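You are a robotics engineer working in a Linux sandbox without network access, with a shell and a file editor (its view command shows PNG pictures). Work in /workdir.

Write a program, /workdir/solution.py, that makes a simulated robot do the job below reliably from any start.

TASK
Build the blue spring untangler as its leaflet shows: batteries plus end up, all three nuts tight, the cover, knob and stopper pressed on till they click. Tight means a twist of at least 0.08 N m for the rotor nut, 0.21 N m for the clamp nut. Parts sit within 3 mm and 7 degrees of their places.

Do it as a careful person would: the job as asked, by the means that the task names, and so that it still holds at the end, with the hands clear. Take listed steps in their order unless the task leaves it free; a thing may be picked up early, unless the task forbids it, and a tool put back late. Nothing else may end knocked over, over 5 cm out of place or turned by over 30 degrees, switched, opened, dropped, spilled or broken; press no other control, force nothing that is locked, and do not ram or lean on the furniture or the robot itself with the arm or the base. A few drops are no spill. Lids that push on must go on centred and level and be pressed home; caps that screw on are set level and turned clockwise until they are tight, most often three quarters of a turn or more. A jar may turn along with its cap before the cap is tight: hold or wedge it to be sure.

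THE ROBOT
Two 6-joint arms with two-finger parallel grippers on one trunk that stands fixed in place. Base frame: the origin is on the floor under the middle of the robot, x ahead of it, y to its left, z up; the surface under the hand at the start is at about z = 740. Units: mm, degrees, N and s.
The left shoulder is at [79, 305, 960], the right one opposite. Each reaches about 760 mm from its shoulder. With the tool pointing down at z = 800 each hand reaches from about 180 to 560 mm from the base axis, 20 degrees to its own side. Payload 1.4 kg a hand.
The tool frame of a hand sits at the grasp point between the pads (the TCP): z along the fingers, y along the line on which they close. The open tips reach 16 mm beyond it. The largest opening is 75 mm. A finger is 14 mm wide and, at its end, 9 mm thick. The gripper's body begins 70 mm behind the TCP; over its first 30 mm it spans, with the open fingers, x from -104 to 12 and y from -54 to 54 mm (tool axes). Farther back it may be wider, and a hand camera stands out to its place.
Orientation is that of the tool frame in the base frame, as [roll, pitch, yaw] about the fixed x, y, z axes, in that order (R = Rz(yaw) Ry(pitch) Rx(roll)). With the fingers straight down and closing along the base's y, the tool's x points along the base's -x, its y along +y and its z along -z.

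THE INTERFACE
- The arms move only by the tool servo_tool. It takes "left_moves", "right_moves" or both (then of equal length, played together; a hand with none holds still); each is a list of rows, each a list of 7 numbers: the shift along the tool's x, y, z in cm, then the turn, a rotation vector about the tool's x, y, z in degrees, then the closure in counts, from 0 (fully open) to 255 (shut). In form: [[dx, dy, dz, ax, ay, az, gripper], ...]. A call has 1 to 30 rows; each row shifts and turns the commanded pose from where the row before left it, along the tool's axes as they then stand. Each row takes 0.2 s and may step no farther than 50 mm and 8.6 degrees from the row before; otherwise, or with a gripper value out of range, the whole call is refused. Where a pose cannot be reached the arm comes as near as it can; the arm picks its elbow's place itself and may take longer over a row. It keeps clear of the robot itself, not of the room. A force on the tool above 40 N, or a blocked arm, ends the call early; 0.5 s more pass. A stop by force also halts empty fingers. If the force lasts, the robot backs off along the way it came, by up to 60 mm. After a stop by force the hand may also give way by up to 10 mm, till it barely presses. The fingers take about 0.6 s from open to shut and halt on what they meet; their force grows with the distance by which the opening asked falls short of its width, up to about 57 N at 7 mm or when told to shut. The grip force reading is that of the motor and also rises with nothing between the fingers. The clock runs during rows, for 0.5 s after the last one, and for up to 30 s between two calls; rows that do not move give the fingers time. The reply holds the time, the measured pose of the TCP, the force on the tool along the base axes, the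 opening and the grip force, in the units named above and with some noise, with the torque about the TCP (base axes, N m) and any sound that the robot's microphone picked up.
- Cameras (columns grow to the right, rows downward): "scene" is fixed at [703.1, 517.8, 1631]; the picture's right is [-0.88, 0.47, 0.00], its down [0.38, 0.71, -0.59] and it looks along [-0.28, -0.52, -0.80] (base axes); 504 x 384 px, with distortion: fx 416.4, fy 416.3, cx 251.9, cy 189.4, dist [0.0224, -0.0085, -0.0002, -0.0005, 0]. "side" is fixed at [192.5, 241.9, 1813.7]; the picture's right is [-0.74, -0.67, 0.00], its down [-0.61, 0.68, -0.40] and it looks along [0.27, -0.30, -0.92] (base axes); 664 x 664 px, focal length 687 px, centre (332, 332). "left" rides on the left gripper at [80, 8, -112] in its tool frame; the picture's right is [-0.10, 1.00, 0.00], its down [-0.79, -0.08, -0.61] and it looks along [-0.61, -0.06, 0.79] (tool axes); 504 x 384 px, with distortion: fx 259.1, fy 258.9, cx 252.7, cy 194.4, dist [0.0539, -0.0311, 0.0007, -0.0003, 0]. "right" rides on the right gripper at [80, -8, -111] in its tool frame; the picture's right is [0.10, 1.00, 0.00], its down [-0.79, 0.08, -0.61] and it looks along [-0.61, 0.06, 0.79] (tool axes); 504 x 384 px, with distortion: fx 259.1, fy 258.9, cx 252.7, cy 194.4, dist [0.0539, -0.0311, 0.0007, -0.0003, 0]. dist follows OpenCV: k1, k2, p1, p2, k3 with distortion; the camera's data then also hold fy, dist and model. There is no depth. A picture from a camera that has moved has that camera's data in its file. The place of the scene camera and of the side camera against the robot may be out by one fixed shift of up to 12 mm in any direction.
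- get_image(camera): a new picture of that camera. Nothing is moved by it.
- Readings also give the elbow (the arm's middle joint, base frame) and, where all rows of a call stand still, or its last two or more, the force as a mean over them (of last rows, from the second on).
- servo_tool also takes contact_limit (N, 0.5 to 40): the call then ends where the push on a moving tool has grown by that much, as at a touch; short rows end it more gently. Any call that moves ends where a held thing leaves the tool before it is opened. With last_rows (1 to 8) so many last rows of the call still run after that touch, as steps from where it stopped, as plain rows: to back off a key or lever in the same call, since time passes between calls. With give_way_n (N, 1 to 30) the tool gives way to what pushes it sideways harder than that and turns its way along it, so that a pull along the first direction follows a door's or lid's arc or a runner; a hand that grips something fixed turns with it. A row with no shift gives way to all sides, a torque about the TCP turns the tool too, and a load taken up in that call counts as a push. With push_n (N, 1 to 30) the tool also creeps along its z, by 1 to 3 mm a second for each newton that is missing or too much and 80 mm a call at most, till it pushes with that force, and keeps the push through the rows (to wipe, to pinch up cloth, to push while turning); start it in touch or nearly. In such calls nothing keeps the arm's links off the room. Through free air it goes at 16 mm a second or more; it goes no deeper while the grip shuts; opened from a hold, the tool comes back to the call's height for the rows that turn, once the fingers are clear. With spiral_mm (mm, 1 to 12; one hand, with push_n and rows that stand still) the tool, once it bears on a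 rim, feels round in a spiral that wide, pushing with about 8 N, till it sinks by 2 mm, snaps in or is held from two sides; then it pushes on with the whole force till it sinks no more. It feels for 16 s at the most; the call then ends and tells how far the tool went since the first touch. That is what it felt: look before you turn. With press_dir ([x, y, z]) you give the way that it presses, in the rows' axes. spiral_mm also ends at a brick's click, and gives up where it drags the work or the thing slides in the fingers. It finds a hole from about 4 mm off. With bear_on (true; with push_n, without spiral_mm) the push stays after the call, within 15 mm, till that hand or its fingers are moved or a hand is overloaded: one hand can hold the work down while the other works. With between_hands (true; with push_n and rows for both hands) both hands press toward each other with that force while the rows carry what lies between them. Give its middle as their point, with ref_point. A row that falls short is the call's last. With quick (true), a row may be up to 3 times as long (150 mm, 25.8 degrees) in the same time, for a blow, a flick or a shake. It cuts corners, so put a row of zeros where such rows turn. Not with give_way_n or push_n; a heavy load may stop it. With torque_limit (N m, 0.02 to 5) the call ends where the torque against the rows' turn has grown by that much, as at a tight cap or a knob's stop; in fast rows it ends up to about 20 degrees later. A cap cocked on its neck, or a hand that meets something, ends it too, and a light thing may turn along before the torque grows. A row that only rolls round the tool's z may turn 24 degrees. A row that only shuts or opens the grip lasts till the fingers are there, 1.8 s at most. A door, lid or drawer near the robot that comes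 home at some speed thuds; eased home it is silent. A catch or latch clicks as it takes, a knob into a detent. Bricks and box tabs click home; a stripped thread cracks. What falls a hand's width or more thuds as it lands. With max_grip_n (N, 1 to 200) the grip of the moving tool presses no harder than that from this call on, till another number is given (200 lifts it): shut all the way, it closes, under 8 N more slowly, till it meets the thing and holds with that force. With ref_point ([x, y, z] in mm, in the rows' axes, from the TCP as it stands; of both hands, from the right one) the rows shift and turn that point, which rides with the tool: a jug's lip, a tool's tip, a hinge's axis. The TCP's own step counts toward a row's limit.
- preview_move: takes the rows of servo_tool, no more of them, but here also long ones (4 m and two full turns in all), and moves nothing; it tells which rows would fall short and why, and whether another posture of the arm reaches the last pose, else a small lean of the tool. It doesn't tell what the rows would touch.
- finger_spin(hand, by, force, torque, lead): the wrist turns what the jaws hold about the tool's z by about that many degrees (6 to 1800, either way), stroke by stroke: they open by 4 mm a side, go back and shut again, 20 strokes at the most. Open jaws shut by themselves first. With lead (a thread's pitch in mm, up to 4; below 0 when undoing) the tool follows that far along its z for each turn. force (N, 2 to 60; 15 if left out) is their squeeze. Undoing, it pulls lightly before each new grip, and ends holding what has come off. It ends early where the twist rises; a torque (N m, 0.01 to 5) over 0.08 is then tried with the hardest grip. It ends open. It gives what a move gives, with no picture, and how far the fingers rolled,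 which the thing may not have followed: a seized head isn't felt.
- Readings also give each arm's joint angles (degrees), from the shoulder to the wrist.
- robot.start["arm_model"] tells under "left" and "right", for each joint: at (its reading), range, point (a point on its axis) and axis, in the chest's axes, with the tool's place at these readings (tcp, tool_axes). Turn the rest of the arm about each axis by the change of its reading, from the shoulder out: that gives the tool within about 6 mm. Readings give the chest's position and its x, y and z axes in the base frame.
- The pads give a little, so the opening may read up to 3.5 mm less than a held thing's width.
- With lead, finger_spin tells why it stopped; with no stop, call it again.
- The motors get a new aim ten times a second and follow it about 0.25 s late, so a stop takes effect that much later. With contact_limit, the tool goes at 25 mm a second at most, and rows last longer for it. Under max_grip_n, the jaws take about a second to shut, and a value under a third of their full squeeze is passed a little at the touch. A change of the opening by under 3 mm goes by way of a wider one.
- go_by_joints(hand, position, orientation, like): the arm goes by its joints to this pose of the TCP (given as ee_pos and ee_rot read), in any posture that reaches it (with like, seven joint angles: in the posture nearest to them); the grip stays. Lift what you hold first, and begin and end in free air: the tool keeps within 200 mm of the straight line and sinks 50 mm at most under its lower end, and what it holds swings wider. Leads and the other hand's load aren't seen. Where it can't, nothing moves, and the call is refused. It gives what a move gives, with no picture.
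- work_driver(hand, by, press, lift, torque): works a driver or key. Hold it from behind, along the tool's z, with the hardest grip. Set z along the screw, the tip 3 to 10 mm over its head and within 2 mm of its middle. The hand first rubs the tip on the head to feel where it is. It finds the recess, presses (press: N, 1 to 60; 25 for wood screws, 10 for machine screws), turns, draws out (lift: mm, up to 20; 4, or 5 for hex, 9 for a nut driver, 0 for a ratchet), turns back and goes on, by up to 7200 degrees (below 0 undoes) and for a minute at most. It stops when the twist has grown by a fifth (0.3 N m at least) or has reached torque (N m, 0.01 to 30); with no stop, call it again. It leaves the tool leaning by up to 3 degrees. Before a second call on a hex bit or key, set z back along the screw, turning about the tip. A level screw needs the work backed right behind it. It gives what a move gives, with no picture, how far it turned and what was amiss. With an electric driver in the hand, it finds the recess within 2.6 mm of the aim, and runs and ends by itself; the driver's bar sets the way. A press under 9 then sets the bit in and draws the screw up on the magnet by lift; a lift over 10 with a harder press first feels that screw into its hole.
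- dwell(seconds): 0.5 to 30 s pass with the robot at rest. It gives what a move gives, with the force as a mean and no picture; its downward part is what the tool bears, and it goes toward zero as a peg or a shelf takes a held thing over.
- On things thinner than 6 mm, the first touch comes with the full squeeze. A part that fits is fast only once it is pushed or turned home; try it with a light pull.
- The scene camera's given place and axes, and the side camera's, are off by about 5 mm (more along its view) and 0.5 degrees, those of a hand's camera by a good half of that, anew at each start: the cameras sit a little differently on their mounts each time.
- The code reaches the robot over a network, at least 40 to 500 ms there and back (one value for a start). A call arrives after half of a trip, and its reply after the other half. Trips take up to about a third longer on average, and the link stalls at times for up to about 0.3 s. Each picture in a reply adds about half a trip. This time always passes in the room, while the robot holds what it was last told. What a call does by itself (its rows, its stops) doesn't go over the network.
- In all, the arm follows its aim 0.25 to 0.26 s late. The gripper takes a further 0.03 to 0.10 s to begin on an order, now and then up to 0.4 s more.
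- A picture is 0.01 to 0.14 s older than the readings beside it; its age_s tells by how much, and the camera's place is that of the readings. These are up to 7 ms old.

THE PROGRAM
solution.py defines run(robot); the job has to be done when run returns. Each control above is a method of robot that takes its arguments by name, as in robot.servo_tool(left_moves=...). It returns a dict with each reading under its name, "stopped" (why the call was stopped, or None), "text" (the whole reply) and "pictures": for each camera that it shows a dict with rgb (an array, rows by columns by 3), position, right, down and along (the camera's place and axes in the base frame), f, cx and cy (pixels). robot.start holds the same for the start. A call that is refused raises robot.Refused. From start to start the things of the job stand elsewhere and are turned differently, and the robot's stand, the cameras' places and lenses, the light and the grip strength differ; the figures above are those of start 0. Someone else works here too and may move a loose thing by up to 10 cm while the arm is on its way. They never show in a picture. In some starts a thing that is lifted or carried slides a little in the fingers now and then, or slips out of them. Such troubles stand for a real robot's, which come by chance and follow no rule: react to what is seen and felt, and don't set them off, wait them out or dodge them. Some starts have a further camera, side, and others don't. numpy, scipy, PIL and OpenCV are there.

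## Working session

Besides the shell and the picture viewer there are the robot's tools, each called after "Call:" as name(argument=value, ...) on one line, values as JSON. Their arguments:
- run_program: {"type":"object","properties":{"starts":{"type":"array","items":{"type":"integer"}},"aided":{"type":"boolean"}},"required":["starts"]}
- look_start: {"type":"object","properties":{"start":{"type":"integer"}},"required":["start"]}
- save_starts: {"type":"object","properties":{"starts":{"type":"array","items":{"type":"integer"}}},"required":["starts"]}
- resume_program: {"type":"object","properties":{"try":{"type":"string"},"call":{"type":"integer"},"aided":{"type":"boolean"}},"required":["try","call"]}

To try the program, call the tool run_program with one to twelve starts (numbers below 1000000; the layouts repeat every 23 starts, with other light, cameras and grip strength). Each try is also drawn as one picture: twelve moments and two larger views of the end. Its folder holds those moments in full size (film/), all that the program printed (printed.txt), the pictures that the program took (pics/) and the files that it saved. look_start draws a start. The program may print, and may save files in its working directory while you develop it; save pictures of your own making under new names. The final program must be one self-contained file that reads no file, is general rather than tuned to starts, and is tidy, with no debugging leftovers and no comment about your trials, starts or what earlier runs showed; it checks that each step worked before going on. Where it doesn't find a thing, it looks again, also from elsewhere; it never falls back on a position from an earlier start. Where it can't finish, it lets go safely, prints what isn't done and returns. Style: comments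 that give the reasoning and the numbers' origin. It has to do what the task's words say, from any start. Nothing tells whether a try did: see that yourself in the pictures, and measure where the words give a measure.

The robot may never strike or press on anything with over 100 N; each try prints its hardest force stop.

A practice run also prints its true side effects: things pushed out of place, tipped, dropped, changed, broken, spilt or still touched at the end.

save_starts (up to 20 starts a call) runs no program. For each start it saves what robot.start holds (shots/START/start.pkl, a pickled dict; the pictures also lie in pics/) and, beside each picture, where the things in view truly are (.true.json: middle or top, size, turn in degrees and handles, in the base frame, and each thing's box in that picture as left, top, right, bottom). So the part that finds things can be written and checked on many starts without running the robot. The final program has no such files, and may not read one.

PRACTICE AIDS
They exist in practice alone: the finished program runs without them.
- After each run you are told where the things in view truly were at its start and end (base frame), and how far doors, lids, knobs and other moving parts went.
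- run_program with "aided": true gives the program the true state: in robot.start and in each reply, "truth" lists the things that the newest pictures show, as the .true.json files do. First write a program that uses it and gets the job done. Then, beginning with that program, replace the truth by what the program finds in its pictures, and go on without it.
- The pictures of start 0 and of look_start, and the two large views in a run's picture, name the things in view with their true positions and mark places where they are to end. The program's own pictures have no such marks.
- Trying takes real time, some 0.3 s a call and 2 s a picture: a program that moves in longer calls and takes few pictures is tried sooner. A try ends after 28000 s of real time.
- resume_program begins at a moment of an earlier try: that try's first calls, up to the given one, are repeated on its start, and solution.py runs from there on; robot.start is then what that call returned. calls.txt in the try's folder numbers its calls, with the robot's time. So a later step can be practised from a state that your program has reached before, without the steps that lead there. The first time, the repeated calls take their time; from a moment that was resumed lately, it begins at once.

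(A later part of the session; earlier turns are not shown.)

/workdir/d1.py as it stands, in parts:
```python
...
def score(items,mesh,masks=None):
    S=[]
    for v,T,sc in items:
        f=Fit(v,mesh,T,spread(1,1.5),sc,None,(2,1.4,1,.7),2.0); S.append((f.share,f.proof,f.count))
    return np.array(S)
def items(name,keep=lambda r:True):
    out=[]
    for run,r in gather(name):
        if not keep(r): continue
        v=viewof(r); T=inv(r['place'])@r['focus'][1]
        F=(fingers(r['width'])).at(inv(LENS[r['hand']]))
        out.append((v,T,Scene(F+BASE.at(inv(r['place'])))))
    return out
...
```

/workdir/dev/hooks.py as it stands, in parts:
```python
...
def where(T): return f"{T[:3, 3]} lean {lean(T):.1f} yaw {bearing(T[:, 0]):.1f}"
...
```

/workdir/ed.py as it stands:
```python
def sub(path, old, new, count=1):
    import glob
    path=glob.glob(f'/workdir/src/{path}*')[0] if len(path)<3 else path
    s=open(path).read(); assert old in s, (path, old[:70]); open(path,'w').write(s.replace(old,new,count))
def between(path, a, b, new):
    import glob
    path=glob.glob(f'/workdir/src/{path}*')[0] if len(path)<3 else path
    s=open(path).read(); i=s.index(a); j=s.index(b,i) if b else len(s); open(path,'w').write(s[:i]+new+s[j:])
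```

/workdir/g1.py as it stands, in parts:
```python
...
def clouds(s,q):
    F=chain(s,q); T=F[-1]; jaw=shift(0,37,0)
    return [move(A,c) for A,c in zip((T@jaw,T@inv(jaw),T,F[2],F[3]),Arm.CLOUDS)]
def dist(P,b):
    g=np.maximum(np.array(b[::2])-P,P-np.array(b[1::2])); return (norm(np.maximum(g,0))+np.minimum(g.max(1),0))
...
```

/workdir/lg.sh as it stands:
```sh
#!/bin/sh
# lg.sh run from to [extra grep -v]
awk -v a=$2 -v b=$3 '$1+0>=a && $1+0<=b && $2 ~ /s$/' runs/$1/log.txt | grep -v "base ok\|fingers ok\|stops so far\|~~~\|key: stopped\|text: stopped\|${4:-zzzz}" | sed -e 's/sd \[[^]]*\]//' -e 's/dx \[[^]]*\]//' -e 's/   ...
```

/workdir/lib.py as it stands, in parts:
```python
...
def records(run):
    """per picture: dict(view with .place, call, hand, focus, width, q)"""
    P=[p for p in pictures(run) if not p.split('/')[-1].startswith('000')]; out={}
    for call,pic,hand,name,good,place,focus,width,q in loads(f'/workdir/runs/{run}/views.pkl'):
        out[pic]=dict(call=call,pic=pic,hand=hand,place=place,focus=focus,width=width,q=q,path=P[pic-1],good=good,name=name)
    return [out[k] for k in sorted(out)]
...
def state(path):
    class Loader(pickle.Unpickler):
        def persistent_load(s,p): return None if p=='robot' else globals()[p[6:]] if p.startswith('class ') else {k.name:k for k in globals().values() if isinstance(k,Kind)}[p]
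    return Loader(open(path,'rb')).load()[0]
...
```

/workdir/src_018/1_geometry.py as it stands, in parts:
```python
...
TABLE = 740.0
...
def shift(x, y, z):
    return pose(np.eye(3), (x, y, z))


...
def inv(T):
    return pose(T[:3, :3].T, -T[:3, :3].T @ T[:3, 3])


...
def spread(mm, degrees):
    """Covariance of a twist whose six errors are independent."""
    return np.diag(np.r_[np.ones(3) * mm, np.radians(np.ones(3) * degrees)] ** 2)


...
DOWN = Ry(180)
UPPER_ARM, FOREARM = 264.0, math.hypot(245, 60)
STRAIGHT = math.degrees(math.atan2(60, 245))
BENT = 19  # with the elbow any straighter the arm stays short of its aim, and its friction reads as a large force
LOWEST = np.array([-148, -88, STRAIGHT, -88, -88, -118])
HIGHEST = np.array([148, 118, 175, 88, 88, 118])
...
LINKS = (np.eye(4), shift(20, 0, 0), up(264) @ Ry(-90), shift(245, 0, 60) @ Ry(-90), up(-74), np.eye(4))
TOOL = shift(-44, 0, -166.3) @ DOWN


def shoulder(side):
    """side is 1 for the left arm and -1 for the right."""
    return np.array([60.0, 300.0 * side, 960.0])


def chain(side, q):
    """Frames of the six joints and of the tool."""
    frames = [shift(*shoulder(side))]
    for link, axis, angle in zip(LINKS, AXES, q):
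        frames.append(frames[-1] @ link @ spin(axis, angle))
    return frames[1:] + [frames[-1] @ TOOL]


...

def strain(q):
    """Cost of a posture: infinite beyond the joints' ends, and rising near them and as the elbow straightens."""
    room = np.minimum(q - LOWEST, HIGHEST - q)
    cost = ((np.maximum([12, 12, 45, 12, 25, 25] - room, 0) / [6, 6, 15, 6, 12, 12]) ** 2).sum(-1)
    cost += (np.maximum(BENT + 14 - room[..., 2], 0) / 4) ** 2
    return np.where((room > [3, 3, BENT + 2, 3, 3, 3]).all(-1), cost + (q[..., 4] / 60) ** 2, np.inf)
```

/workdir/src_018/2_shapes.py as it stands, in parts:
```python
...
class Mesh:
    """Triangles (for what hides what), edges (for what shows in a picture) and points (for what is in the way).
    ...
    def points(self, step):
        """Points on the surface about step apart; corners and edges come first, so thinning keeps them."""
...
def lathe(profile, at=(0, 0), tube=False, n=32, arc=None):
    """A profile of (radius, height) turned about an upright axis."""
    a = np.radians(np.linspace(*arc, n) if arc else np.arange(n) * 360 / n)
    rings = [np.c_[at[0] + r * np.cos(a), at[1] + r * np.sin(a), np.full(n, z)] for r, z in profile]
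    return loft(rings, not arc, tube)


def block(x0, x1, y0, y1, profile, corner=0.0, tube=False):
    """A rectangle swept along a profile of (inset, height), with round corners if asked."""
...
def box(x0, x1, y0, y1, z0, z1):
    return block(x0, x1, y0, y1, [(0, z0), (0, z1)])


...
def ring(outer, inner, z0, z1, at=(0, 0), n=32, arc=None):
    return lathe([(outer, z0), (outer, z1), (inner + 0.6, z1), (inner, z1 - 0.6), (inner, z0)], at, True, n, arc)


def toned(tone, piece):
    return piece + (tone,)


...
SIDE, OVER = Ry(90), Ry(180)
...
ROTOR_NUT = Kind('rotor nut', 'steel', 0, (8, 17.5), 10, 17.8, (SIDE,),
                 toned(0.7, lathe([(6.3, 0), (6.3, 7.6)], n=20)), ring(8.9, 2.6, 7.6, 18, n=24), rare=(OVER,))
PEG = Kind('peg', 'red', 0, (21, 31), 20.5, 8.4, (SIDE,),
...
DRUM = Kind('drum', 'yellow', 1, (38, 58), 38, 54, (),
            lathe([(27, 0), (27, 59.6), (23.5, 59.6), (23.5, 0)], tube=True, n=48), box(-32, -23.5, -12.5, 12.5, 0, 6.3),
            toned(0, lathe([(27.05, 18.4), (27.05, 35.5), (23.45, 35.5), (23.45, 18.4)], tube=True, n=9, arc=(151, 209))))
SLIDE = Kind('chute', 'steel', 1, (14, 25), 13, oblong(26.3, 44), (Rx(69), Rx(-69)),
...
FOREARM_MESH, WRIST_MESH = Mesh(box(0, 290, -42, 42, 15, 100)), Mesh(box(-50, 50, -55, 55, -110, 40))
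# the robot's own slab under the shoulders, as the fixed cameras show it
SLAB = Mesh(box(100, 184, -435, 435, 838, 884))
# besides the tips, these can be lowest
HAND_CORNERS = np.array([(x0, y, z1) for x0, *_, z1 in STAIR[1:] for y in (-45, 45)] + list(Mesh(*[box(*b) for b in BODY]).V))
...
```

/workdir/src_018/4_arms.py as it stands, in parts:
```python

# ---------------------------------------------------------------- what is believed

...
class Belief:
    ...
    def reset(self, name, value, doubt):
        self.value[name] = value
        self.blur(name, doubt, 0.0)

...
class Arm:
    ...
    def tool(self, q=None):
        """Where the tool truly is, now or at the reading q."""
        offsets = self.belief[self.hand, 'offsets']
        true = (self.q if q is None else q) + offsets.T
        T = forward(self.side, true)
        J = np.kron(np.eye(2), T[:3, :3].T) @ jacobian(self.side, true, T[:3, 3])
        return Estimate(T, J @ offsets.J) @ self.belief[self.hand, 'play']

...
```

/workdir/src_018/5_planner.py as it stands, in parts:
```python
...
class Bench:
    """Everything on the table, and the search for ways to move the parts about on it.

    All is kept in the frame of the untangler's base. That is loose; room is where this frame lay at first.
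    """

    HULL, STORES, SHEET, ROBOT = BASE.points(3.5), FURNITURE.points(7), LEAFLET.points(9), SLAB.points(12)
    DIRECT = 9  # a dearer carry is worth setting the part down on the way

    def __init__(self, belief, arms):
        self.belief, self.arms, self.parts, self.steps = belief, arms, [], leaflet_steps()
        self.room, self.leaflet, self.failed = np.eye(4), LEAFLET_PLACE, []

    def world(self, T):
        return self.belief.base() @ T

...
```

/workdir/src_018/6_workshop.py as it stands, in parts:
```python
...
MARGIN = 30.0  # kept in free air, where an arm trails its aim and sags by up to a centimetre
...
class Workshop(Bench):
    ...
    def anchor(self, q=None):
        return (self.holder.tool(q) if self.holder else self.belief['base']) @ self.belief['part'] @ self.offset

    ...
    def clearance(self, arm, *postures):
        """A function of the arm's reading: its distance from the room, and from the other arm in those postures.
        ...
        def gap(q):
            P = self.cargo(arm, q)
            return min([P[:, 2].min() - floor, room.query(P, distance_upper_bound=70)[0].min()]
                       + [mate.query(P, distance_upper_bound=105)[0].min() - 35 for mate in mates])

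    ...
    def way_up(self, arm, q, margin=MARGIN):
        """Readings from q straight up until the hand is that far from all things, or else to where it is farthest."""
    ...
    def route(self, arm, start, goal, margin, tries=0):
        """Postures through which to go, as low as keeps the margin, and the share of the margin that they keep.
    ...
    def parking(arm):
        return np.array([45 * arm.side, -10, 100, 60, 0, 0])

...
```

```bash
cd /workdir && ls runs/018_start120/state*drum* runs/018_start118/state*drum*; cat > r1.py <<'EOF'
from lib import *
import time
for run,call,goal in (('018_start120',772,[30.5,58.1,36.6,40.3,27.3,33.]),('018_start118',763,[27.7,54.9,38.8,66.1,32.,59.3])):
    j=state(glob.glob(f'runs/{run}/state*_drum.pkl')[0]); r=[r for r in records(run) if r['call']==call][0]
    arm=j.arms[1]; arm.q,arm.width=r['q'],r['width']; j.arms[0].q=j.parking(j.arms[0])
    part=[p for p in j.parts if p.kind is DRUM][0]; part.T=r['focus'][1]
    j.focus,j.holder,j.offset=part,arm,inv(arm.tool().T)@j.world(part.T); j.belief.reset('part',np.eye(4),spread(1,1))
    goal=np.array(goal); out=j.way_up(arm,arm.q); gap=j.clearance(arm,j.arms[0].q)
    t=time.time(); k,via=j.route(arm,out[-1],goal,MARGIN); print(run,'kept',k,time.time()-t,via,'ends',gap(out[-1]),gap(goal),out[-1])
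    cs=[out[-1],*via,goal]
    for a,b in zip(cs,cs[1:]): print(np.round([gap(q) for q in np.linspace(a,b,12)]))
    print('raise',np.round([gap(goal+np.array([0,-1,0,1,0,0])*n) for n in range(14)]))
    print('z',np.round([j.anchor(goal+np.array([0,-1,0,1,0,0])*n).T[2,3]-740 for n in range(14)]))
    t=time.time(); k,via=j.route(arm,out[-1],goal,MARGIN,300); print(k,time.time()-t,via)
EOF
python3 r1.py
```

```text
runs/018_start118/state_0743_drum.pkl
runs/018_start120/state_0758_drum.pkl
018_start120 kept 0.8715788053641406 8.839853763580322 [array([  1.6, -12.3, 128.5,  11.2,  -5.4,  -1.9]), array([30.5, 54.1, 36.6, 44.3, 27.3, 33. ])] ends 31.325356136292047 14.242042710419696 [  1.6  11.7 128.5 -12.8  -5.4  -1.9]
[31. 37. 40. 42. 44. 48. 48. 48. 51. 54. 57. 61.]
[ 61. 177. 187. 194. 198. 201. 200. 197.  65.  45.  39.  28.]
[28. 25. 23. 21. 19. 17. 15. 14. 13. 13. 14. 14.]
raise [ 14.  13.  16.  21.  28.  35.  43.  51.  58.  66. 214. 222. 229. 237.]
z [134. 143. 151. 159. 167. 175. 183. 191. 199. 206. 214. 222. 229. 237.]
0.9558452157893947 37.93888592720032 [array([  1.6, -12.3, 128.5,  11.2,  -5.4,  -1.9]), array([26.4, 50.3, 34.9, 42. , 33.3, 28.2])]
018_start118 kept 0.8525113666039762 10.333240509033203 [array([ 23.6,  33.6,  49.5,  74.9, -29.3, -55.1]), array([27.7, 38.9, 38.8, 82.1, 32. , 59.3])] ends 31.142434035174436 13.487660607054908 [ 23.6  55.6  49.5  52.9 -29.3 -55.1]
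[ 31.  47.  62. 121. 137. 152. 167. 182. 197. 211. 225. 238.]
[238. 233. 229. 227. 225. 225. 226. 227. 230. 233. 238. 246.]
[246. 235. 225. 215.  66.  55.  44.  33.  22.  15.  14.  13.]
raise [ 13.  14.  14.  16.  20.  27.  34.  41.  49.  57.  65. 210. 217. 224.]
z [125. 133. 141. 149. 157. 165. 172. 180. 188. 195. 203. 210. 217. 225.]
1 25.91903781890869 [array([ 23.6,  33.6,  49.5,  74.9, -29.3, -55.1]), array([34.4, 34.3, 55.2, 84.7, 31.1, 72.3])]
```

```bash
cd /workdir && c=$(grep "heard pop" runs/018_start133/log.txt | head -1 | awk '{print $1}'); ./lg.sh 018_start133 $((c-14)) $((c+5)) "travel\|park" | cut -c1-170; grep -c "heard pop" runs/01[5678]*/log.txt | grep -v ":0"; for r in runs/01[78]_*; do awk '/ insert battery cover/{f=1} / confirm battery cover|SETBACK/{if(f)print FILENAME, s; f=0; s=""} f&&/ bear /{s=s" "$0} f&&/heard/{s=s" HEARD "$NF} f&&/ press/{s=s" PRESS"}' $r/log.txt | sed -E 's/ +[0-9]+ +[0-9]+s +bear +\[ *([-0-9.]+) +([-0-9.]+) +([-0-9.]+) *\] lean ([0-9.]+) yaw [-0-9.]+ w [0-9.]+ F \[[^]]*\]/ \3/g; s/runs.//; s/.log.txt//'; done
```

```text
 218 609s settle calls 4 miss 0.4 sag [ 1. -3. -1. -3. 0. -1.]
 218 609s align 1.8
 219 609s r part ok sh 0.96 pr 0.89 n 94 d 308 -> [ 4.9 102.3 67.3] lean 0.3 yaw -179.7 | err [ 0.5 -0.6 -1.1] true tilt 1 yaw 0
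 220 609s l part ok sh 0.83 pr 0.79 n 209 d 146 -> [ 4. 102.4 68.1] lean 0.4 yaw -179.6 | err [-0.3 -0.5 -0.2] true tilt 1 yaw 0
 222 616s settle calls 2 miss 1.0 sag [ 0. -3. -0. -5. -0. -1.]
 222 616s align 1.5
 223 616s r part ok sh 0.97 pr 0.89 n 92 d 313 -> [ 4.6 103.7 49.5] lean 0.1 yaw -179.7 | err [ 0.3 0.8 -0.8] true tilt 0 yaw 0
 224 616s l part ok sh 0.81 pr 0.75 n 209 d 146 -> [ 4. 102.7 50.5] lean 0.2 yaw -179.7 | err [-0.2 -0.2 0.1] true tilt 0 yaw 0
 225 621s bear [ 3.6 101.7 43.2] lean 0.2 yaw 179.2 w 39.4 F [-3.1, 3.8, 1.9]
 227 634s key: heard snap
 227 634s bear [ 3.5 101.4 35.4] lean 0.4 yaw -179.9 w 39.4 F [3.9, -2.2, -0.4]
 228 636s bear [ 5.5 103.7 35.1] lean 0.4 yaw -179.8 w 39.4 F [-0.5, -0.2, 1.5]
 228 636s press 
 228 636s let_go 49.8
 230 638s grip 50 w 49.7 force 0.0
 231 644s key: heard pop
 231 644s settle calls 1 miss 1.0 sag [ 0. -3. 5. -3. -1. 0.]
 231 644s confirm battery cover left
 232 644s r part ok sh 0.98 pr 0.87 n 81 d 317 -> [ 5.5 103.8 35.9] lean 0.8 yaw 179.6 | err [ 1.1 0.8 -0.5] true tilt 0 yaw 0
 233 644s l part ok sh 0.67 pr 0.55 n 43 d 211 -> [ 6.4 104.5 36.3] lean 1.6 yaw 178.1 | err [ 1.9 1.4 -0. ] true tilt 0 yaw 0
 233 644s STEP 4 spacer cpu 132
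 233 644s do spacer
 233 644s inspect spacer
runs/017_start104/log.txt:1
runs/018_start133/log.txt:1
017_start104 40.2 35.8 35.2 PRESS 34.8 33.6 33.1 HEARD snap
017_start104 38.8 35.3 PRESS 34.9 HEARD snap 33.3
017_start109 38. HEARD snap 36. PRESS
017_start92 39.9 42.6 39.5 35.6 PRESS 35.1 HEARD snap 32.8
017_start98 38.6 36.5 PRESS HEARD snap 35.4
018_start116 39.8 HEARD snap 34.7 35.1 PRESS
018_start118 38.1 HEARD snap 36.1 PRESS
018_start120 41.9 38.3 37.3 PRESS 36.3 35.6 35.3 34.5
018_start120 38.9 36.8 PRESS HEARD snap 35.6
018_start122 40.5 38.4 36.4 PRESS 36. HEARD snap 34.
018_start125 37. 36.2 PRESS HEARD snap 34.3
018_start127 39.5 36.4 PRESS HEARD snap 35.4
018_start128 41.9 41.6 42. 41.6 41.8 40.7 41.9 40.1
018_start128 39.3 35.8 PRESS 35.3 HEARD snap 33.1
018_start129 37.5 37. PRESS HEARD snap 35.6
018_start132 37.8 35.5 PRESS HEARD snap 34.4
018_start133 43.2 HEARD snap 35.4 35.1 PRESS HEARD pop
018_start136 38.3 36. PRESS HEARD snap 34.6
```

```bash
cd /workdir && c=$(grep "heard pop" runs/017_start104/log.txt | head -1 | awk '{print $1}'); ./lg.sh 017_start104 $((c-8)) $((c+3)) "travel\|park" | cut -c1-170; grep -h " plan battery cover" runs/017_start104/log.txt runs/018_start{133,120,128}/log.txt | sed 's/  */ /g'; echo; ./lg.sh 018_start128 170 206 "travel\|park\|settle" | cut -c1-170 | head -40;  echo; ./lg.sh 018_start120 188 207 "travel\|park\|settle" | cut -c1-170 | head -40
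```

```text
 87 256s bear [ 2.4 101.9 35.2] lean 0.7 yaw -179.9 w 39.4 F [-1.2, -0.6, 4.2]
 87 256s press 
 88 258s bear [ 1.6 102.5 34.8] lean 0.8 yaw -179.5 w 39.4 F [0.6, 0.9, 3.5]
 89 259s bear [ 1.2 102.8 33.6] lean 1.3 yaw -179.7 w 39.4 F [-1.3, 0.2, 8.7]
 90 262s bear [ 0.6 102.4 33.1] lean 1.2 yaw -179.6 w 39.4 F [0.0, 1.4, 12.8]
 91 265s key: heard snap
 91 265s SETBACK the left arm was stopped: stopped in row 12 (left hand): the arm was blocked
 91 265s recover
 94 273s put_away
 95 279s key: heard pop
 95 279s settle calls 1 miss 1.2 sag [-1. -3. -2. -2. 1. -0.]
 96 279s l part ok sh 0.81 pr 0.74 n 200 d 152 -> [ 4.2 100.7 148.5] lean 0.6 yaw 179.8 | err [0.7 0.2 0.1] true tilt 1 yaw -180
 96 279s set_down 56.4
 98 289s settle calls 2 miss 1.4 sag [-1. -4. 1. -4. 1. 1.]
 34 106s plan battery cover battery cover battery cover left cost 13 37/52>-23/52 open 59/56 tcp [-36.4 0. 30. ] final False cpu 55
 60 186s plan battery cover battery cover battery cover left cost 10 -23/52>-2/52 open 56/50 tcp [ 7. -0. 24.] final True cpu 67
 112 340s plan battery cover battery cover battery cover left cost 8 -62/52>-1/52 open 56/50 tcp [-7. 0. 24.] final True cpu 90
 194 540s plan battery cover battery cover battery cover left cost 8 -12/52>-0/52 open 56/50 tcp [ 7. -0. 24.] final True cpu 126
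 127 345s plan battery cover battery cover battery cover left cost 9 -78/43>-33/43 open 62/56 tcp [ 8.1 -0. 26. ] final False cpu 78
 149 404s plan battery cover battery cover battery cover left cost 8 -33/52>-3/52 open 56/50 tcp [ 7. -0. 24.] final True cpu 86
 202 557s plan battery cover battery cover battery cover left cost 9 -65/52>-3/52 open 56/50 tcp [ 7. -0. 24.] final True cpu 102
 132 352s plan battery cover battery cover battery cover left cost 9 70/52>-0/52 open 56/50 tcp [ 7. -0. 24.] final True cpu 92
 200 545s plan battery cover battery cover battery cover left cost 13 -61/52>-0/52 open 56/50 tcp [-7. 0. 24.] final True cpu 112

 170 450s r part ok sh 0.97 pr 0.92 n 63 d 314 -> [ 3.8 102.8 47.9] lean 0.1 yaw -179.9 | err [-0.1 -0.8 -0.4] true tilt 0 yaw 0
 171 450s l part ok sh 0.96 pr 0.89 n 202 d 150 -> [ 3.4 103.1 48.9] lean 0.2 yaw -179.9 | err [-0.5 -0.4 0.6] true tilt 0 yaw 0
 172 455s bear [ 4. 102.2 41.8] lean 0.1 yaw 179.8 w 39.5 F [0.2, 0.6, 1.0]
 174 467s bear [ 4.5 103.2 40.7] lean 0.1 yaw -179.6 w 39.5 F [0.9, -0.2, -1.0]
 175 470s align 1.5
 176 470s r part ok sh 1.00 pr 0.94 n 92 d 315 -> [ 4.8 103.1 49.2] lean 0.2 yaw -180.0 | err [-0.3 1.7 -0.2] true tilt 0 yaw -1
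 177 470s l part ok sh 0.96 pr 0.89 n 202 d 150 -> [ 4.4 101.8 50.3] lean 0.2 yaw 179.9 | err [-1. 0.5 0.9] true tilt 0 yaw -1
 178 475s bear [ 4.1 101.8 41.9] lean 0.3 yaw 179.4 w 39.5 F [0.3, -0.3, 0.7]
 180 488s bear [ 4.5 103.6 40.1] lean 0.4 yaw -179.6 w 39.5 F [1.6, 0.7, -0.4]
 180 488s SETBACK the battery cover does not go in
 180 488s recover
 183 495s put_away
 185 500s l part ok sh 0.90 pr 0.84 n 204 d 150 -> [ 3.2 101. 155. ] lean 0.8 yaw -179.8 | err [-0.5 0.4 0.7] true tilt 1 yaw 0
 185 500s set_down 56.5
 188 513s l part ok sh 0.96 pr 0.93 n 203 d 151 -> [-195.4 -370.1 46.1] lean 0.1 yaw 120.3 | err [-0.5 -4.5 6.7] true tilt 1 yaw -60
 190 520s bear [-196.8 -369.4 6.2] lean 0.2 yaw 120.1 w 39.5 F [-1.2, 1.3, 0.2]
 190 520s let_go 56.5
 192 522s grip 56 w 56.5 force 0.0
 196 535s inspect battery cover
 200 545s prove battery cover 0.86 [-201.8 -368.3 0.6] lean 1.3 yaw -60.2 | err [-5.6 -2.6 0.3] true tilt 0 yaw -61
 200 545s plan battery cover battery cover battery cover left cost 13 -61/52>-0/52 open 56/50 tcp [-7. 0. 24.] final True cpu 112
 200 545s take battery cover 
 205 564s l part ok sh 0.95 pr 0.89 n 221 d 171 -> [-199.6 -369.7 2. ] lean 0.5 yaw -60.3 | err [-3.6 -4. 1.7] true tilt 0 yaw -61

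 192 526s bear [-180.7 -344.5 9.5] lean 0.9 yaw 119.8 w 39.3 F [-1.3, 2.8, 1.5]
 192 526s let_go 56.6
 194 528s grip 57 w 56.8 force 0.1
 198 542s inspect battery cover
 202 557s prove battery cover 0.42 [-197.9 -361.9 17.7] lean 89.8 yaw 117.8 | err [ -6. -14.2 3.7] true tilt 0 yaw -62
 202 557s prove battery cover 0.81 [-186.5 -346.9 1.2] lean 0.7 yaw 117.9 | err [-6.5 -5.6 0.8] true tilt 0 yaw -62
 202 557s plan battery cover battery cover battery cover left cost 9 -65/52>-3/52 open 56/50 tcp [ 7. -0. 24.] final True cpu 102
 202 557s take battery cover 
 207 576s l part ok sh 0.96 pr 0.86 n 237 d 156 -> [-183.1 -347.1 2.5] lean 0.6 yaw 118.1 | err [-3.3 -5.6 2.1] true tilt 0 yaw -62
```

```bash
cd /workdir && for r in runs/018_*; do awk '/ insert /{f=1; s=$4 $5} / confirm |SETBACK/{if(f)print s, FILENAME; f=0; s=""} f&&/ bear /{s=s" "$0} f&&/heard/{s=s" HEARD"} f&&/ align 1.5/{s=s" |"} f&&/ press/{s=s" PRESS"}' $r/log.txt | sed -E 's/ +[0-9]+ +[0-9]+s +bear +\[ *([-0-9.]+) +([-0-9.]+) +([-0-9.]+) *\] lean ([0-9.]+) yaw [-0-9.]+ w [0-9.]+ F \[[^]]*\]/ \3/g; s/runs.018_start/#/; s/.log.txt//'; done | sort | awk '{k=$1; $1=""; a[k]=a[k] $0} END{for(k in a) print k ":" a[k] "\n"}' | cut -c1-900
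```

```text
rotor: 65.8 64.6 #118 66.2 64.9 #132 68.7 65.4 #136 69.1 65.9 #120 69.3 66.2 #129 69.3 66.7 #127 69.7 65.6 #133 70.5 65.5 #128 71.6 65.2 #116 71.6 71.1 64.7 #122 72.8 66.1 66.1 #125

batterycover: 37. 36.2 PRESS HEARD 34.3 #125 37.5 37. PRESS HEARD 35.6 #129 37.8 35.5 PRESS HEARD 34.4 #132 38.1 HEARD 36.1 PRESS #118 38.3 36. PRESS HEARD 34.6 #136 38.9 36.8 PRESS HEARD 35.6 #120 39.3 35.8 PRESS 35.3 HEARD 33.1 #128 39.5 36.4 PRESS HEARD 35.4 #127 39.8 HEARD 34.7 35.1 PRESS #116 40.5 38.4 36.4 PRESS 36. HEARD 34. #122 41.9 38.3 37.3 PRESS 36.3 35.6 35.3 34.5 #120 41.9 41.6 42. 41.6 41.8 40.7 41.9 40.1 #128 43.2 HEARD 35.4 35.1 PRESS HEARD #133

battery: 32.7 9.2 #133 33.3 9.6 #132 33.6 10.5 #120 34.1 10. #128 34.8 9.5 #132 35.2 9.9 #116 35.5 9.9 #122 35.8 10.3 #133 35.8 9.6 #125 35.9 10.8 #129 36.2 9.7 #116 36.2 9.7 #127 36.4 9.2 #136 36.5 9.6 #136 36.8 10. #120 37. 9.1 #125 37. 9.6 #118 37. 9.7 #118 37.3 10.4 #129 38.3 9.8 #128 38.7 10.8 #127 39.5 9.5 #122

speedknob: 30.3 HEARD 28.4 PRESS #125 30.7 HEARD 29. PRESS #120 31.7 HEARD 27.4 PRESS #136 32.2 28.5 PRESS HEARD 27.5 #128 33. 29. PRESS HEARD 27.3 #116 33.1 HEARD 27.4 PRESS #122 33.7 HEARD 28.2 PRESS #129 34.2 29.9 PRESS HEARD 28.5 #133 35. 34.3 29.1 PRESS HEARD 28. #118 35.2 32.2 28.7 PRESS HEARD 27.8 #127 HEARD 27.7 26.6 PRESS #132

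spacer: 65.2 55.6 #118 65.6 55.8 #132 68. 55.6 #122 68. 56.7 #129 70.3 55. #122 70.9 71. 55. #125 71.2 70. 54.3 #128 71.6 70.1 54.1 #136 71.7 69.5 55.9 #127 72.3 66. 56. #120 72.5 71. 57.2 #116 73.3 68.4 56.8 #133

drum: #120 62.9 56.5 #125 64.7 55.3 #120 65.8 56.4 #127 65.8 62.8 62.2 69.1 63.5 62.2 67.1 63.2 61.4 66.8 63.5 61.4 #118 66.4 55.7 #122 66.7 56.6 #129 67. 55.6 #128 67. 55.8 #133 67.4 56. #132 67.9 57. #118 68.2 56.5 #116

rotornut: 80.5 80. #116 80.5 80. #118 80.6 80.1 #122 81.1 80.2 #120 81.1 80.5 #132 81.3 79.8 #129 81.4 80.1 #136 81.5 81. #127 82.3 81.1 #125 82.4 80.4 #133 85. 84.4 83.6 79. #128

hopper: 116.2 116.1 #127 117. 116.5 #125 117.6 115.8 #122 117.8 115.9 #128 117.8 116.3 #116 118.2 116.1 #132 119.3 115.7 #133 120.5 115.4 #118 122.1 116.6 115. #129 122.4 116.4 116. #120

chute: 56. 55.4 #120 56.4 56. #133 57. 56.3 #132 57.1 56. #125 57.1 56.6 #122 57.2 56.3 #128 58.9 56.6 #118 59.2 56.2 #116 59.6 56.4 #127 64.4 59.1 56.3 #129

plate: 128.7 115.2 #128 129.9 115.6 #132 131.4 114.8 #120 131.6 116.2 #129 132.5 114.8 #116 133.4 115. #122 133.4 115. #133 138.1 115. #127 139.2 132.6 115.8 #125 141.3 134.7 121. 115.1 #118

stopper: 153.3 HEARD 151.8 PRESS #128 153.6 HEARD 152.9 PRESS #132 154.1 HEARD 152.4 PRESS #118 154.3 HEARD 152.9 PRESS #116 HEARD 152.1 152.1 PRESS #122 HEARD 152.3 152. PRESS #133 HEARD 152.5 152.2 PRESS #125 HEARD 152.6 152.3 PRESS #120 HEARD 152.8 151.7 PRESS #127 HEARD 153.1 152.6 PRESS #129

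cup: #122 11.4 11. #125 11.6 11. #128 11.6 11.4 #132 11.8 10.6 #133 11.8 11.1 #127 12.3 11.7 11.4 #116 12.4 12.4 12.8 11.9 12. 11.8 16.6 12. 12.1 11.4 #120 15.1 10.3 10.1 #122 15.8 11.3 11.2 #129 16.2 11. 11.2 #118

clampnut: 133.1 130.7 #122 133.2 132.5 #118 134.4 131. #125 134.6 131. #128 134.6 131.3 #116 134.7 130.6 #120 135.3 131.3 #120 135.5 131. #128 135.5 131.4 #133 135.8 132.1 #127 136.1 131.6 #122 136.1 132.2 #129 136.4 131.3 #125 136.6 130.9 #132 136.7 130.8 #127 136.7 132.1 #129 140.2 131.2 130.6 #118 140.3 134.9 131.4 #133 141. 132.4 132. #116 142.5 142.3 132.7 131.5 #132

peg: 73.3 73.3 #128 73.8 73.7 #116 74.1 73.5 #125 74.1 73.8 #128 74.1 74.2 #133 74.4 74.1 #122 74.8 74.6 #120 74.9 73.9 #125 75.1 74. #118 75.5 74. #132 75.6 74.3 #132 75.8 74.5 #136 75.9 75.8 #127 76.2 74.3 #118 76.6 76.1 #129 76.7 75.5 #127 76.8 74.7 #116 77.4 74.6 #133 77.4 76. #129 80.2 73.8 74. #122 81.4 80.8 81.8 81.4 79.1 74.1 73.7 #120 HEARD #136
```

```bash
cd /workdir && ./lg.sh 018_start120 1000 1040 "travel\|park" | cut -c1-170 | head -24; echo; ./lg.sh 018_start129 425 475 "travel\|park" | cut -c1-170 | head -30; echo; grep -h "grip 0 w" runs/018_*/log.txt | awk '{print int($6+0.5)}' | sort -n | uniq -c | tr '\n' ';'; cat > d2.py <<'EOF'
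from d1 import *
I=items('cup',lambda r:r['good'])[::2]; print(len(I))
def cup(h,a=21,b=23): return Mesh(block(-a, a, -b, b, [(0, 0), (0, h), (2.9, h), (2.9, 2)], 5.3, True), box(-18, 18, -20, 20, 0, 2))
for h in (36.5,37.2,37.9,38.6): print(h,score(I,cup(h)).mean(0)*1000)
I=items('drum',lambda r:r['good'])[::2]
def drum(z0,z1,a,tx=32,ty=12.5,tz=6.3): return Mesh(lathe([(27, 0), (27, 59.6), (23.5, 59.6), (23.5, 0)], tube=True, n=48), box(-tx, -23.5, -ty, ty, 0, tz),
        toned(0, lathe([(27.05, z0), (27.05, z1), (23.45, z1), (23.45, z0)], tube=True, n=9, arc=(180-a, 180+a))))
for tz in (6.8,7.3,7.9): print(tz,score(I,drum(19.8,39.2,29.5,tz=tz)).mean(0)*1000)
EOF
python3 d2.py
```

```text
1010 2817s l part ok sh 0.87 pr 0.78 n 146 d 142 -> [ 0. 45. 126.5] lean 0.6 yaw -0.0 | err [ 0.2 -0.2 -0.1] true tilt 0 yaw -49
1013 2824s settle calls 3 miss 1.1 sag [ 0. -1. -2. -0. 1. -0.]
1013 2824s measure height 2.12 base -0.3
1022 2859s l part ok sh 0.63 pr 0.57 n 131 d 150 -> [ 0.2 45.1 125.3] lean 0.5 yaw -0.0 | err [ 0.5 0.8 -0.4] true tilt 0 yaw -63
1024 2863s settle calls 2 miss 1.3 sag [-0. -0. -2. 1. 1. 1.]
1024 2863s measure height 0.86 base -0.7
1027 2876s SETBACK the fingers did not close right on the clamp nut
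1027 2876s recover
1029 2878s grip 30 w 29.8 force 0.1
1032 2885s screw clamp nut
1032 2885s swing clamp nut left 380.0>290.0 open 38.0 tilt 46 cpu 463
1034 2895s settle calls 2 miss 1.5 sag [-0. -1. -1. 1. 1. 1.]
1035 2895s l part ok sh 0.69 pr 0.62 n 139 d 162 -> [ 0.2 45.1 124.1] lean 0.2 yaw 0.0 | err [ 0.6 1.1 -0.5] true tilt 0 yaw 108
1037 2900s settle calls 2 miss 0.9 sag [ 0. -1. -1. 2. 0. 0.]
1037 2900s measure height -0.32 base -0.3
1038 2900s l part ok sh 0.72 pr 0.65 n 115 d 144 -> [ 0.3 45. 124.3] lean 0.4 yaw -0.0 | err [-0.1 0.9 -0.3] true tilt 0 yaw 108
1040 2904s settle calls 2 miss 1.4 sag [-1. -0. -1. 1. 1. 1.]
1040 2904s measure height -0.11 base -0.9
1040 2904s run_down 0.5

 425 1129s settle calls 2 miss 0.9 sag [-0. 1. -2. 2. 0. 1.]
 426 1129s l part ok sh 1.00 pr 0.94 n 69 d 166 -> [ 0. -0. 81.] lean 0.0 yaw -0.0 | err [-0.6 -1.2 -0. ] true tilt 0 yaw 13
 429 1137s settle calls 3 miss 1.9 sag [ 0. -1. -2. 3. 0. 0.]
 429 1137s measure height 6.29 base 0.6
 430 1137s l part ok sh 0.82 pr 0.72 n 92 d 147 -> [ 0. -0. 80.9] lean 0.0 yaw 0.0 | err [ 0.1 -1.2 -0.1] true tilt 0 yaw 13
 434 1146s settle calls 4 miss 2.3 sag [-0. 0. -1. -0. 1. 2.]
 434 1146s measure height 6.17 base 0.1
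 434 1146s run_down -0.6
 459 1220s l part ok sh 0.89 pr 0.77 n 98 d 147 -> [ 0.1 0.1 79.3] lean 0.1 yaw 0.0 | err [ 0.1 -1.7 -0.7] true tilt 0 yaw 168
 459 1220s measure height 4.63 base 0.2
 469 1250s SETBACK the fingers did not close right on the rotor nut
 469 1250s recover
 473 1258s screw rotor nut
 473 1258s swing rotor nut left 385.0>335.0 open 27.8 tilt 64 cpu 257
 475 1268s settle calls 2 miss 2.6 sag [-0. 0. -2. -2. 0. 0.]

     16 7;     15 8;     11 14;      7 16;     16 17;      6 22;      7 23;      4 24;     44 25;     35 26;     25 27;      1 28;     13 39;      7 40;      1 41;      2 42;      8 43;     10 44;     23 45;      8 46;     11 52;     10 53;      2 54;      5 55;71
36.5 [   739.1    667.9 272154.9]
37.2 [   717.5    646.7 269000. ]
37.9 [   685.2    615.4 269098.6]
38.6 [   678.3    606.7 270028.2]
6.8 [   868.     819.9 357636.4]
7.3 [   867.7    820.1 358532.5]
7.9 [   860.7    813.6 357610.4]
```

```bash
cd /workdir && cat > e1.py <<'EOF'
from ed import *
# shapes
sub('2','toned(0.7, lathe([(6.3, 0), (6.3, 7.6)], n=20)), ring(8.9, 2.6, 7.6, 18, n=24), rare=(OVER,))','toned(0, lathe([(6.3, 0), (6.3, 7.6)], n=20)), toned(0, ring(8.9, 2.6, 7.6, 18, n=24)), rare=(OVER,))')
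sub('2','box(-32, -23.5, -12.5, 12.5, 0, 6.3)','box(-32, -23.5, -12.5, 12.5, 0, 7)')
sub('2','[(27.05, 18.4), (27.05, 35.5), (23.45, 35.5), (23.45, 18.4)]','[(27.05, 19.8), (27.05, 39.2), (23.45, 39.2), (23.45, 19.8)]')
sub('2',"""# the robot's own slab under the shoulders, as the fixed cameras show it
SLAB = Mesh(box(100, 184, -435, 435, 838, 884))
""","""# the robot's own slab under the shoulders; a hand that got under it could not go straight up, so it counts down to the table
SLAB, KEEP_OFF = (Mesh(box(100, SLAB_FRONT, -435, 435, bottom, SLAB_TOP)) for bottom in (838, TABLE))
""")
sub('1',"TOOL = shift(-44, 0, -166.3) @ DOWN\n","TOOL = shift(-44, 0, -166.3) @ DOWN\nSLAB_FRONT, SLAB_TOP = 184, 884  # the slab that carries the shoulders, as the fixed cameras show it\n")
between('1','def strain(q):','# ---------------------------------------------------------------- what is believed' if 0 else None,'''def wrist_room(q):
    """How far the nearer of the wrist's two joints is from the slab."""
    yaw, upper, elbow, wrist = np.radians(np.moveaxis(q, -1, 0)[:4])
    links = np.array([UPPER_ARM * np.exp(1j * upper), FOREARM * np.exp(1j * (upper + elbow - math.radians(STRAIGHT))),
                      74 * np.exp(1j * (upper + elbow + wrist))]).cumsum(0)[1:]
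    x, z = shoulder(1)[0] + (20 + links.imag) * np.cos(yaw), shoulder(1)[2] + links.real
    return np.hypot(np.maximum(x - SLAB_FRONT, 0), np.maximum(z - SLAB_TOP, 0)).min(0)


def strain(q):
    """Cost of a posture: infinite beyond the joints' ends, and rising near them and as the elbow straightens.

    The robot refuses to bring its wrist within about 70 mm of the slab.
    """
    room, slab = np.minimum(q - LOWEST, HIGHEST - q), wrist_room(q)
    cost = ((np.maximum([12, 12, 45, 12, 25, 25] - room, 0) / [6, 6, 15, 6, 12, 12]) ** 2).sum(-1)
    cost += (np.maximum(BENT + 14 - room[..., 2], 0) / 4) ** 2 + (np.maximum(95 - slab, 0) / 8) ** 2
    return np.where((room > [3, 3, BENT + 2, 3, 3, 3]).all(-1) & (slab > 70), cost + (q[..., 4] / 60) ** 2, np.inf)
''')
sub('5',"SLAB.points(12)","KEEP_OFF.points(12)")
EOF
tail -12 src/1_geometry.py; head -8 src/2_shapes.py; python3 e1.py; cat >> g1.py <<'EOF'
print('-----')
K=(100,184,-435,435,838,884)
q=bad[0][1]; F=chain(-1,q); print(wrist_room(q),F[3][:3,3],F[4][:3,3])
def hand(s,q): return min(dist(P,K).min() for P in clouds(s,q)[:3])
print(sorted((round(float(wrist_room(q))),round(hand(s,q))) for s,q,p,t in bad if hand(s,q)>-5))
print(sorted((round(float(wrist_room(q))),round(hand(s,q))) for s,q in good)[:40])
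EOF
python3 g1.py | sed -n '/-----/,$p'
```

```text
    """Shift of a point that rides with the tool (mm) and turn of the tool (rad) per radian of each joint."""
    frames = chain(side, q)
    axes = np.array([F[:3, axis] for F, axis in zip(frames, AXES)])
    return np.vstack([np.cross(axes, point - np.array(frames)[:6, :3, 3]).T, axes.T])


def strain(q):
    """Cost of a posture: infinite beyond the joints' ends, and rising near them and as the elbow straightens."""
    room = np.minimum(q - LOWEST, HIGHEST - q)
    cost = ((np.maximum([12, 12, 45, 12, 25, 25] - room, 0) / [6, 6, 15, 6, 12, 12]) ** 2).sum(-1)
    cost += (np.maximum(BENT + 14 - room[..., 2], 0) / 4) ** 2
    return np.where((room > [3, 3, BENT + 2, 3, 3, 3]).all(-1), cost + (q[..., 4] / 60) ** 2, np.inf)


# ---------------------------------------------------------------- meshes

class Mesh:
    """Triangles (for what hides what), edges (for what shows in a picture) and points (for what is in the way).

    A piece is (corners, triangles) or (corners, triangles, tone); tone is its brightness against the
-----
14.457947347078488 [209.4  89.8 898.4] [198.5  61.2 831. ]
[(14, -3), (23, 6), (24, 13), (25, 8), (45, 20), (60, -2), (69, 16), (78, -4), (82, 10), (91, 5)]
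[(7, -22), (21, -12), (25, -19), (30, -15), (30, 1), (34, 1), (36, -8), (37, -18), (38, -3), (42, 17), (43, 2), (46, -5), (47, 3), (50, -5), (50, 5), (51, 2), (51, 3), (51, 4), (54, -5), (55, 3), (55, 32), (56, 8), (56, 31), (58, -5), (58, 5), (60, 7), (61, -9), (61, 9), (62, -5), (62, 18), (63, 17), (64, 7), (64, 12), (65, 22), (66, -6), (66, 21), (66, 46), (68, -7), (68, 14), (69, 3)]
```

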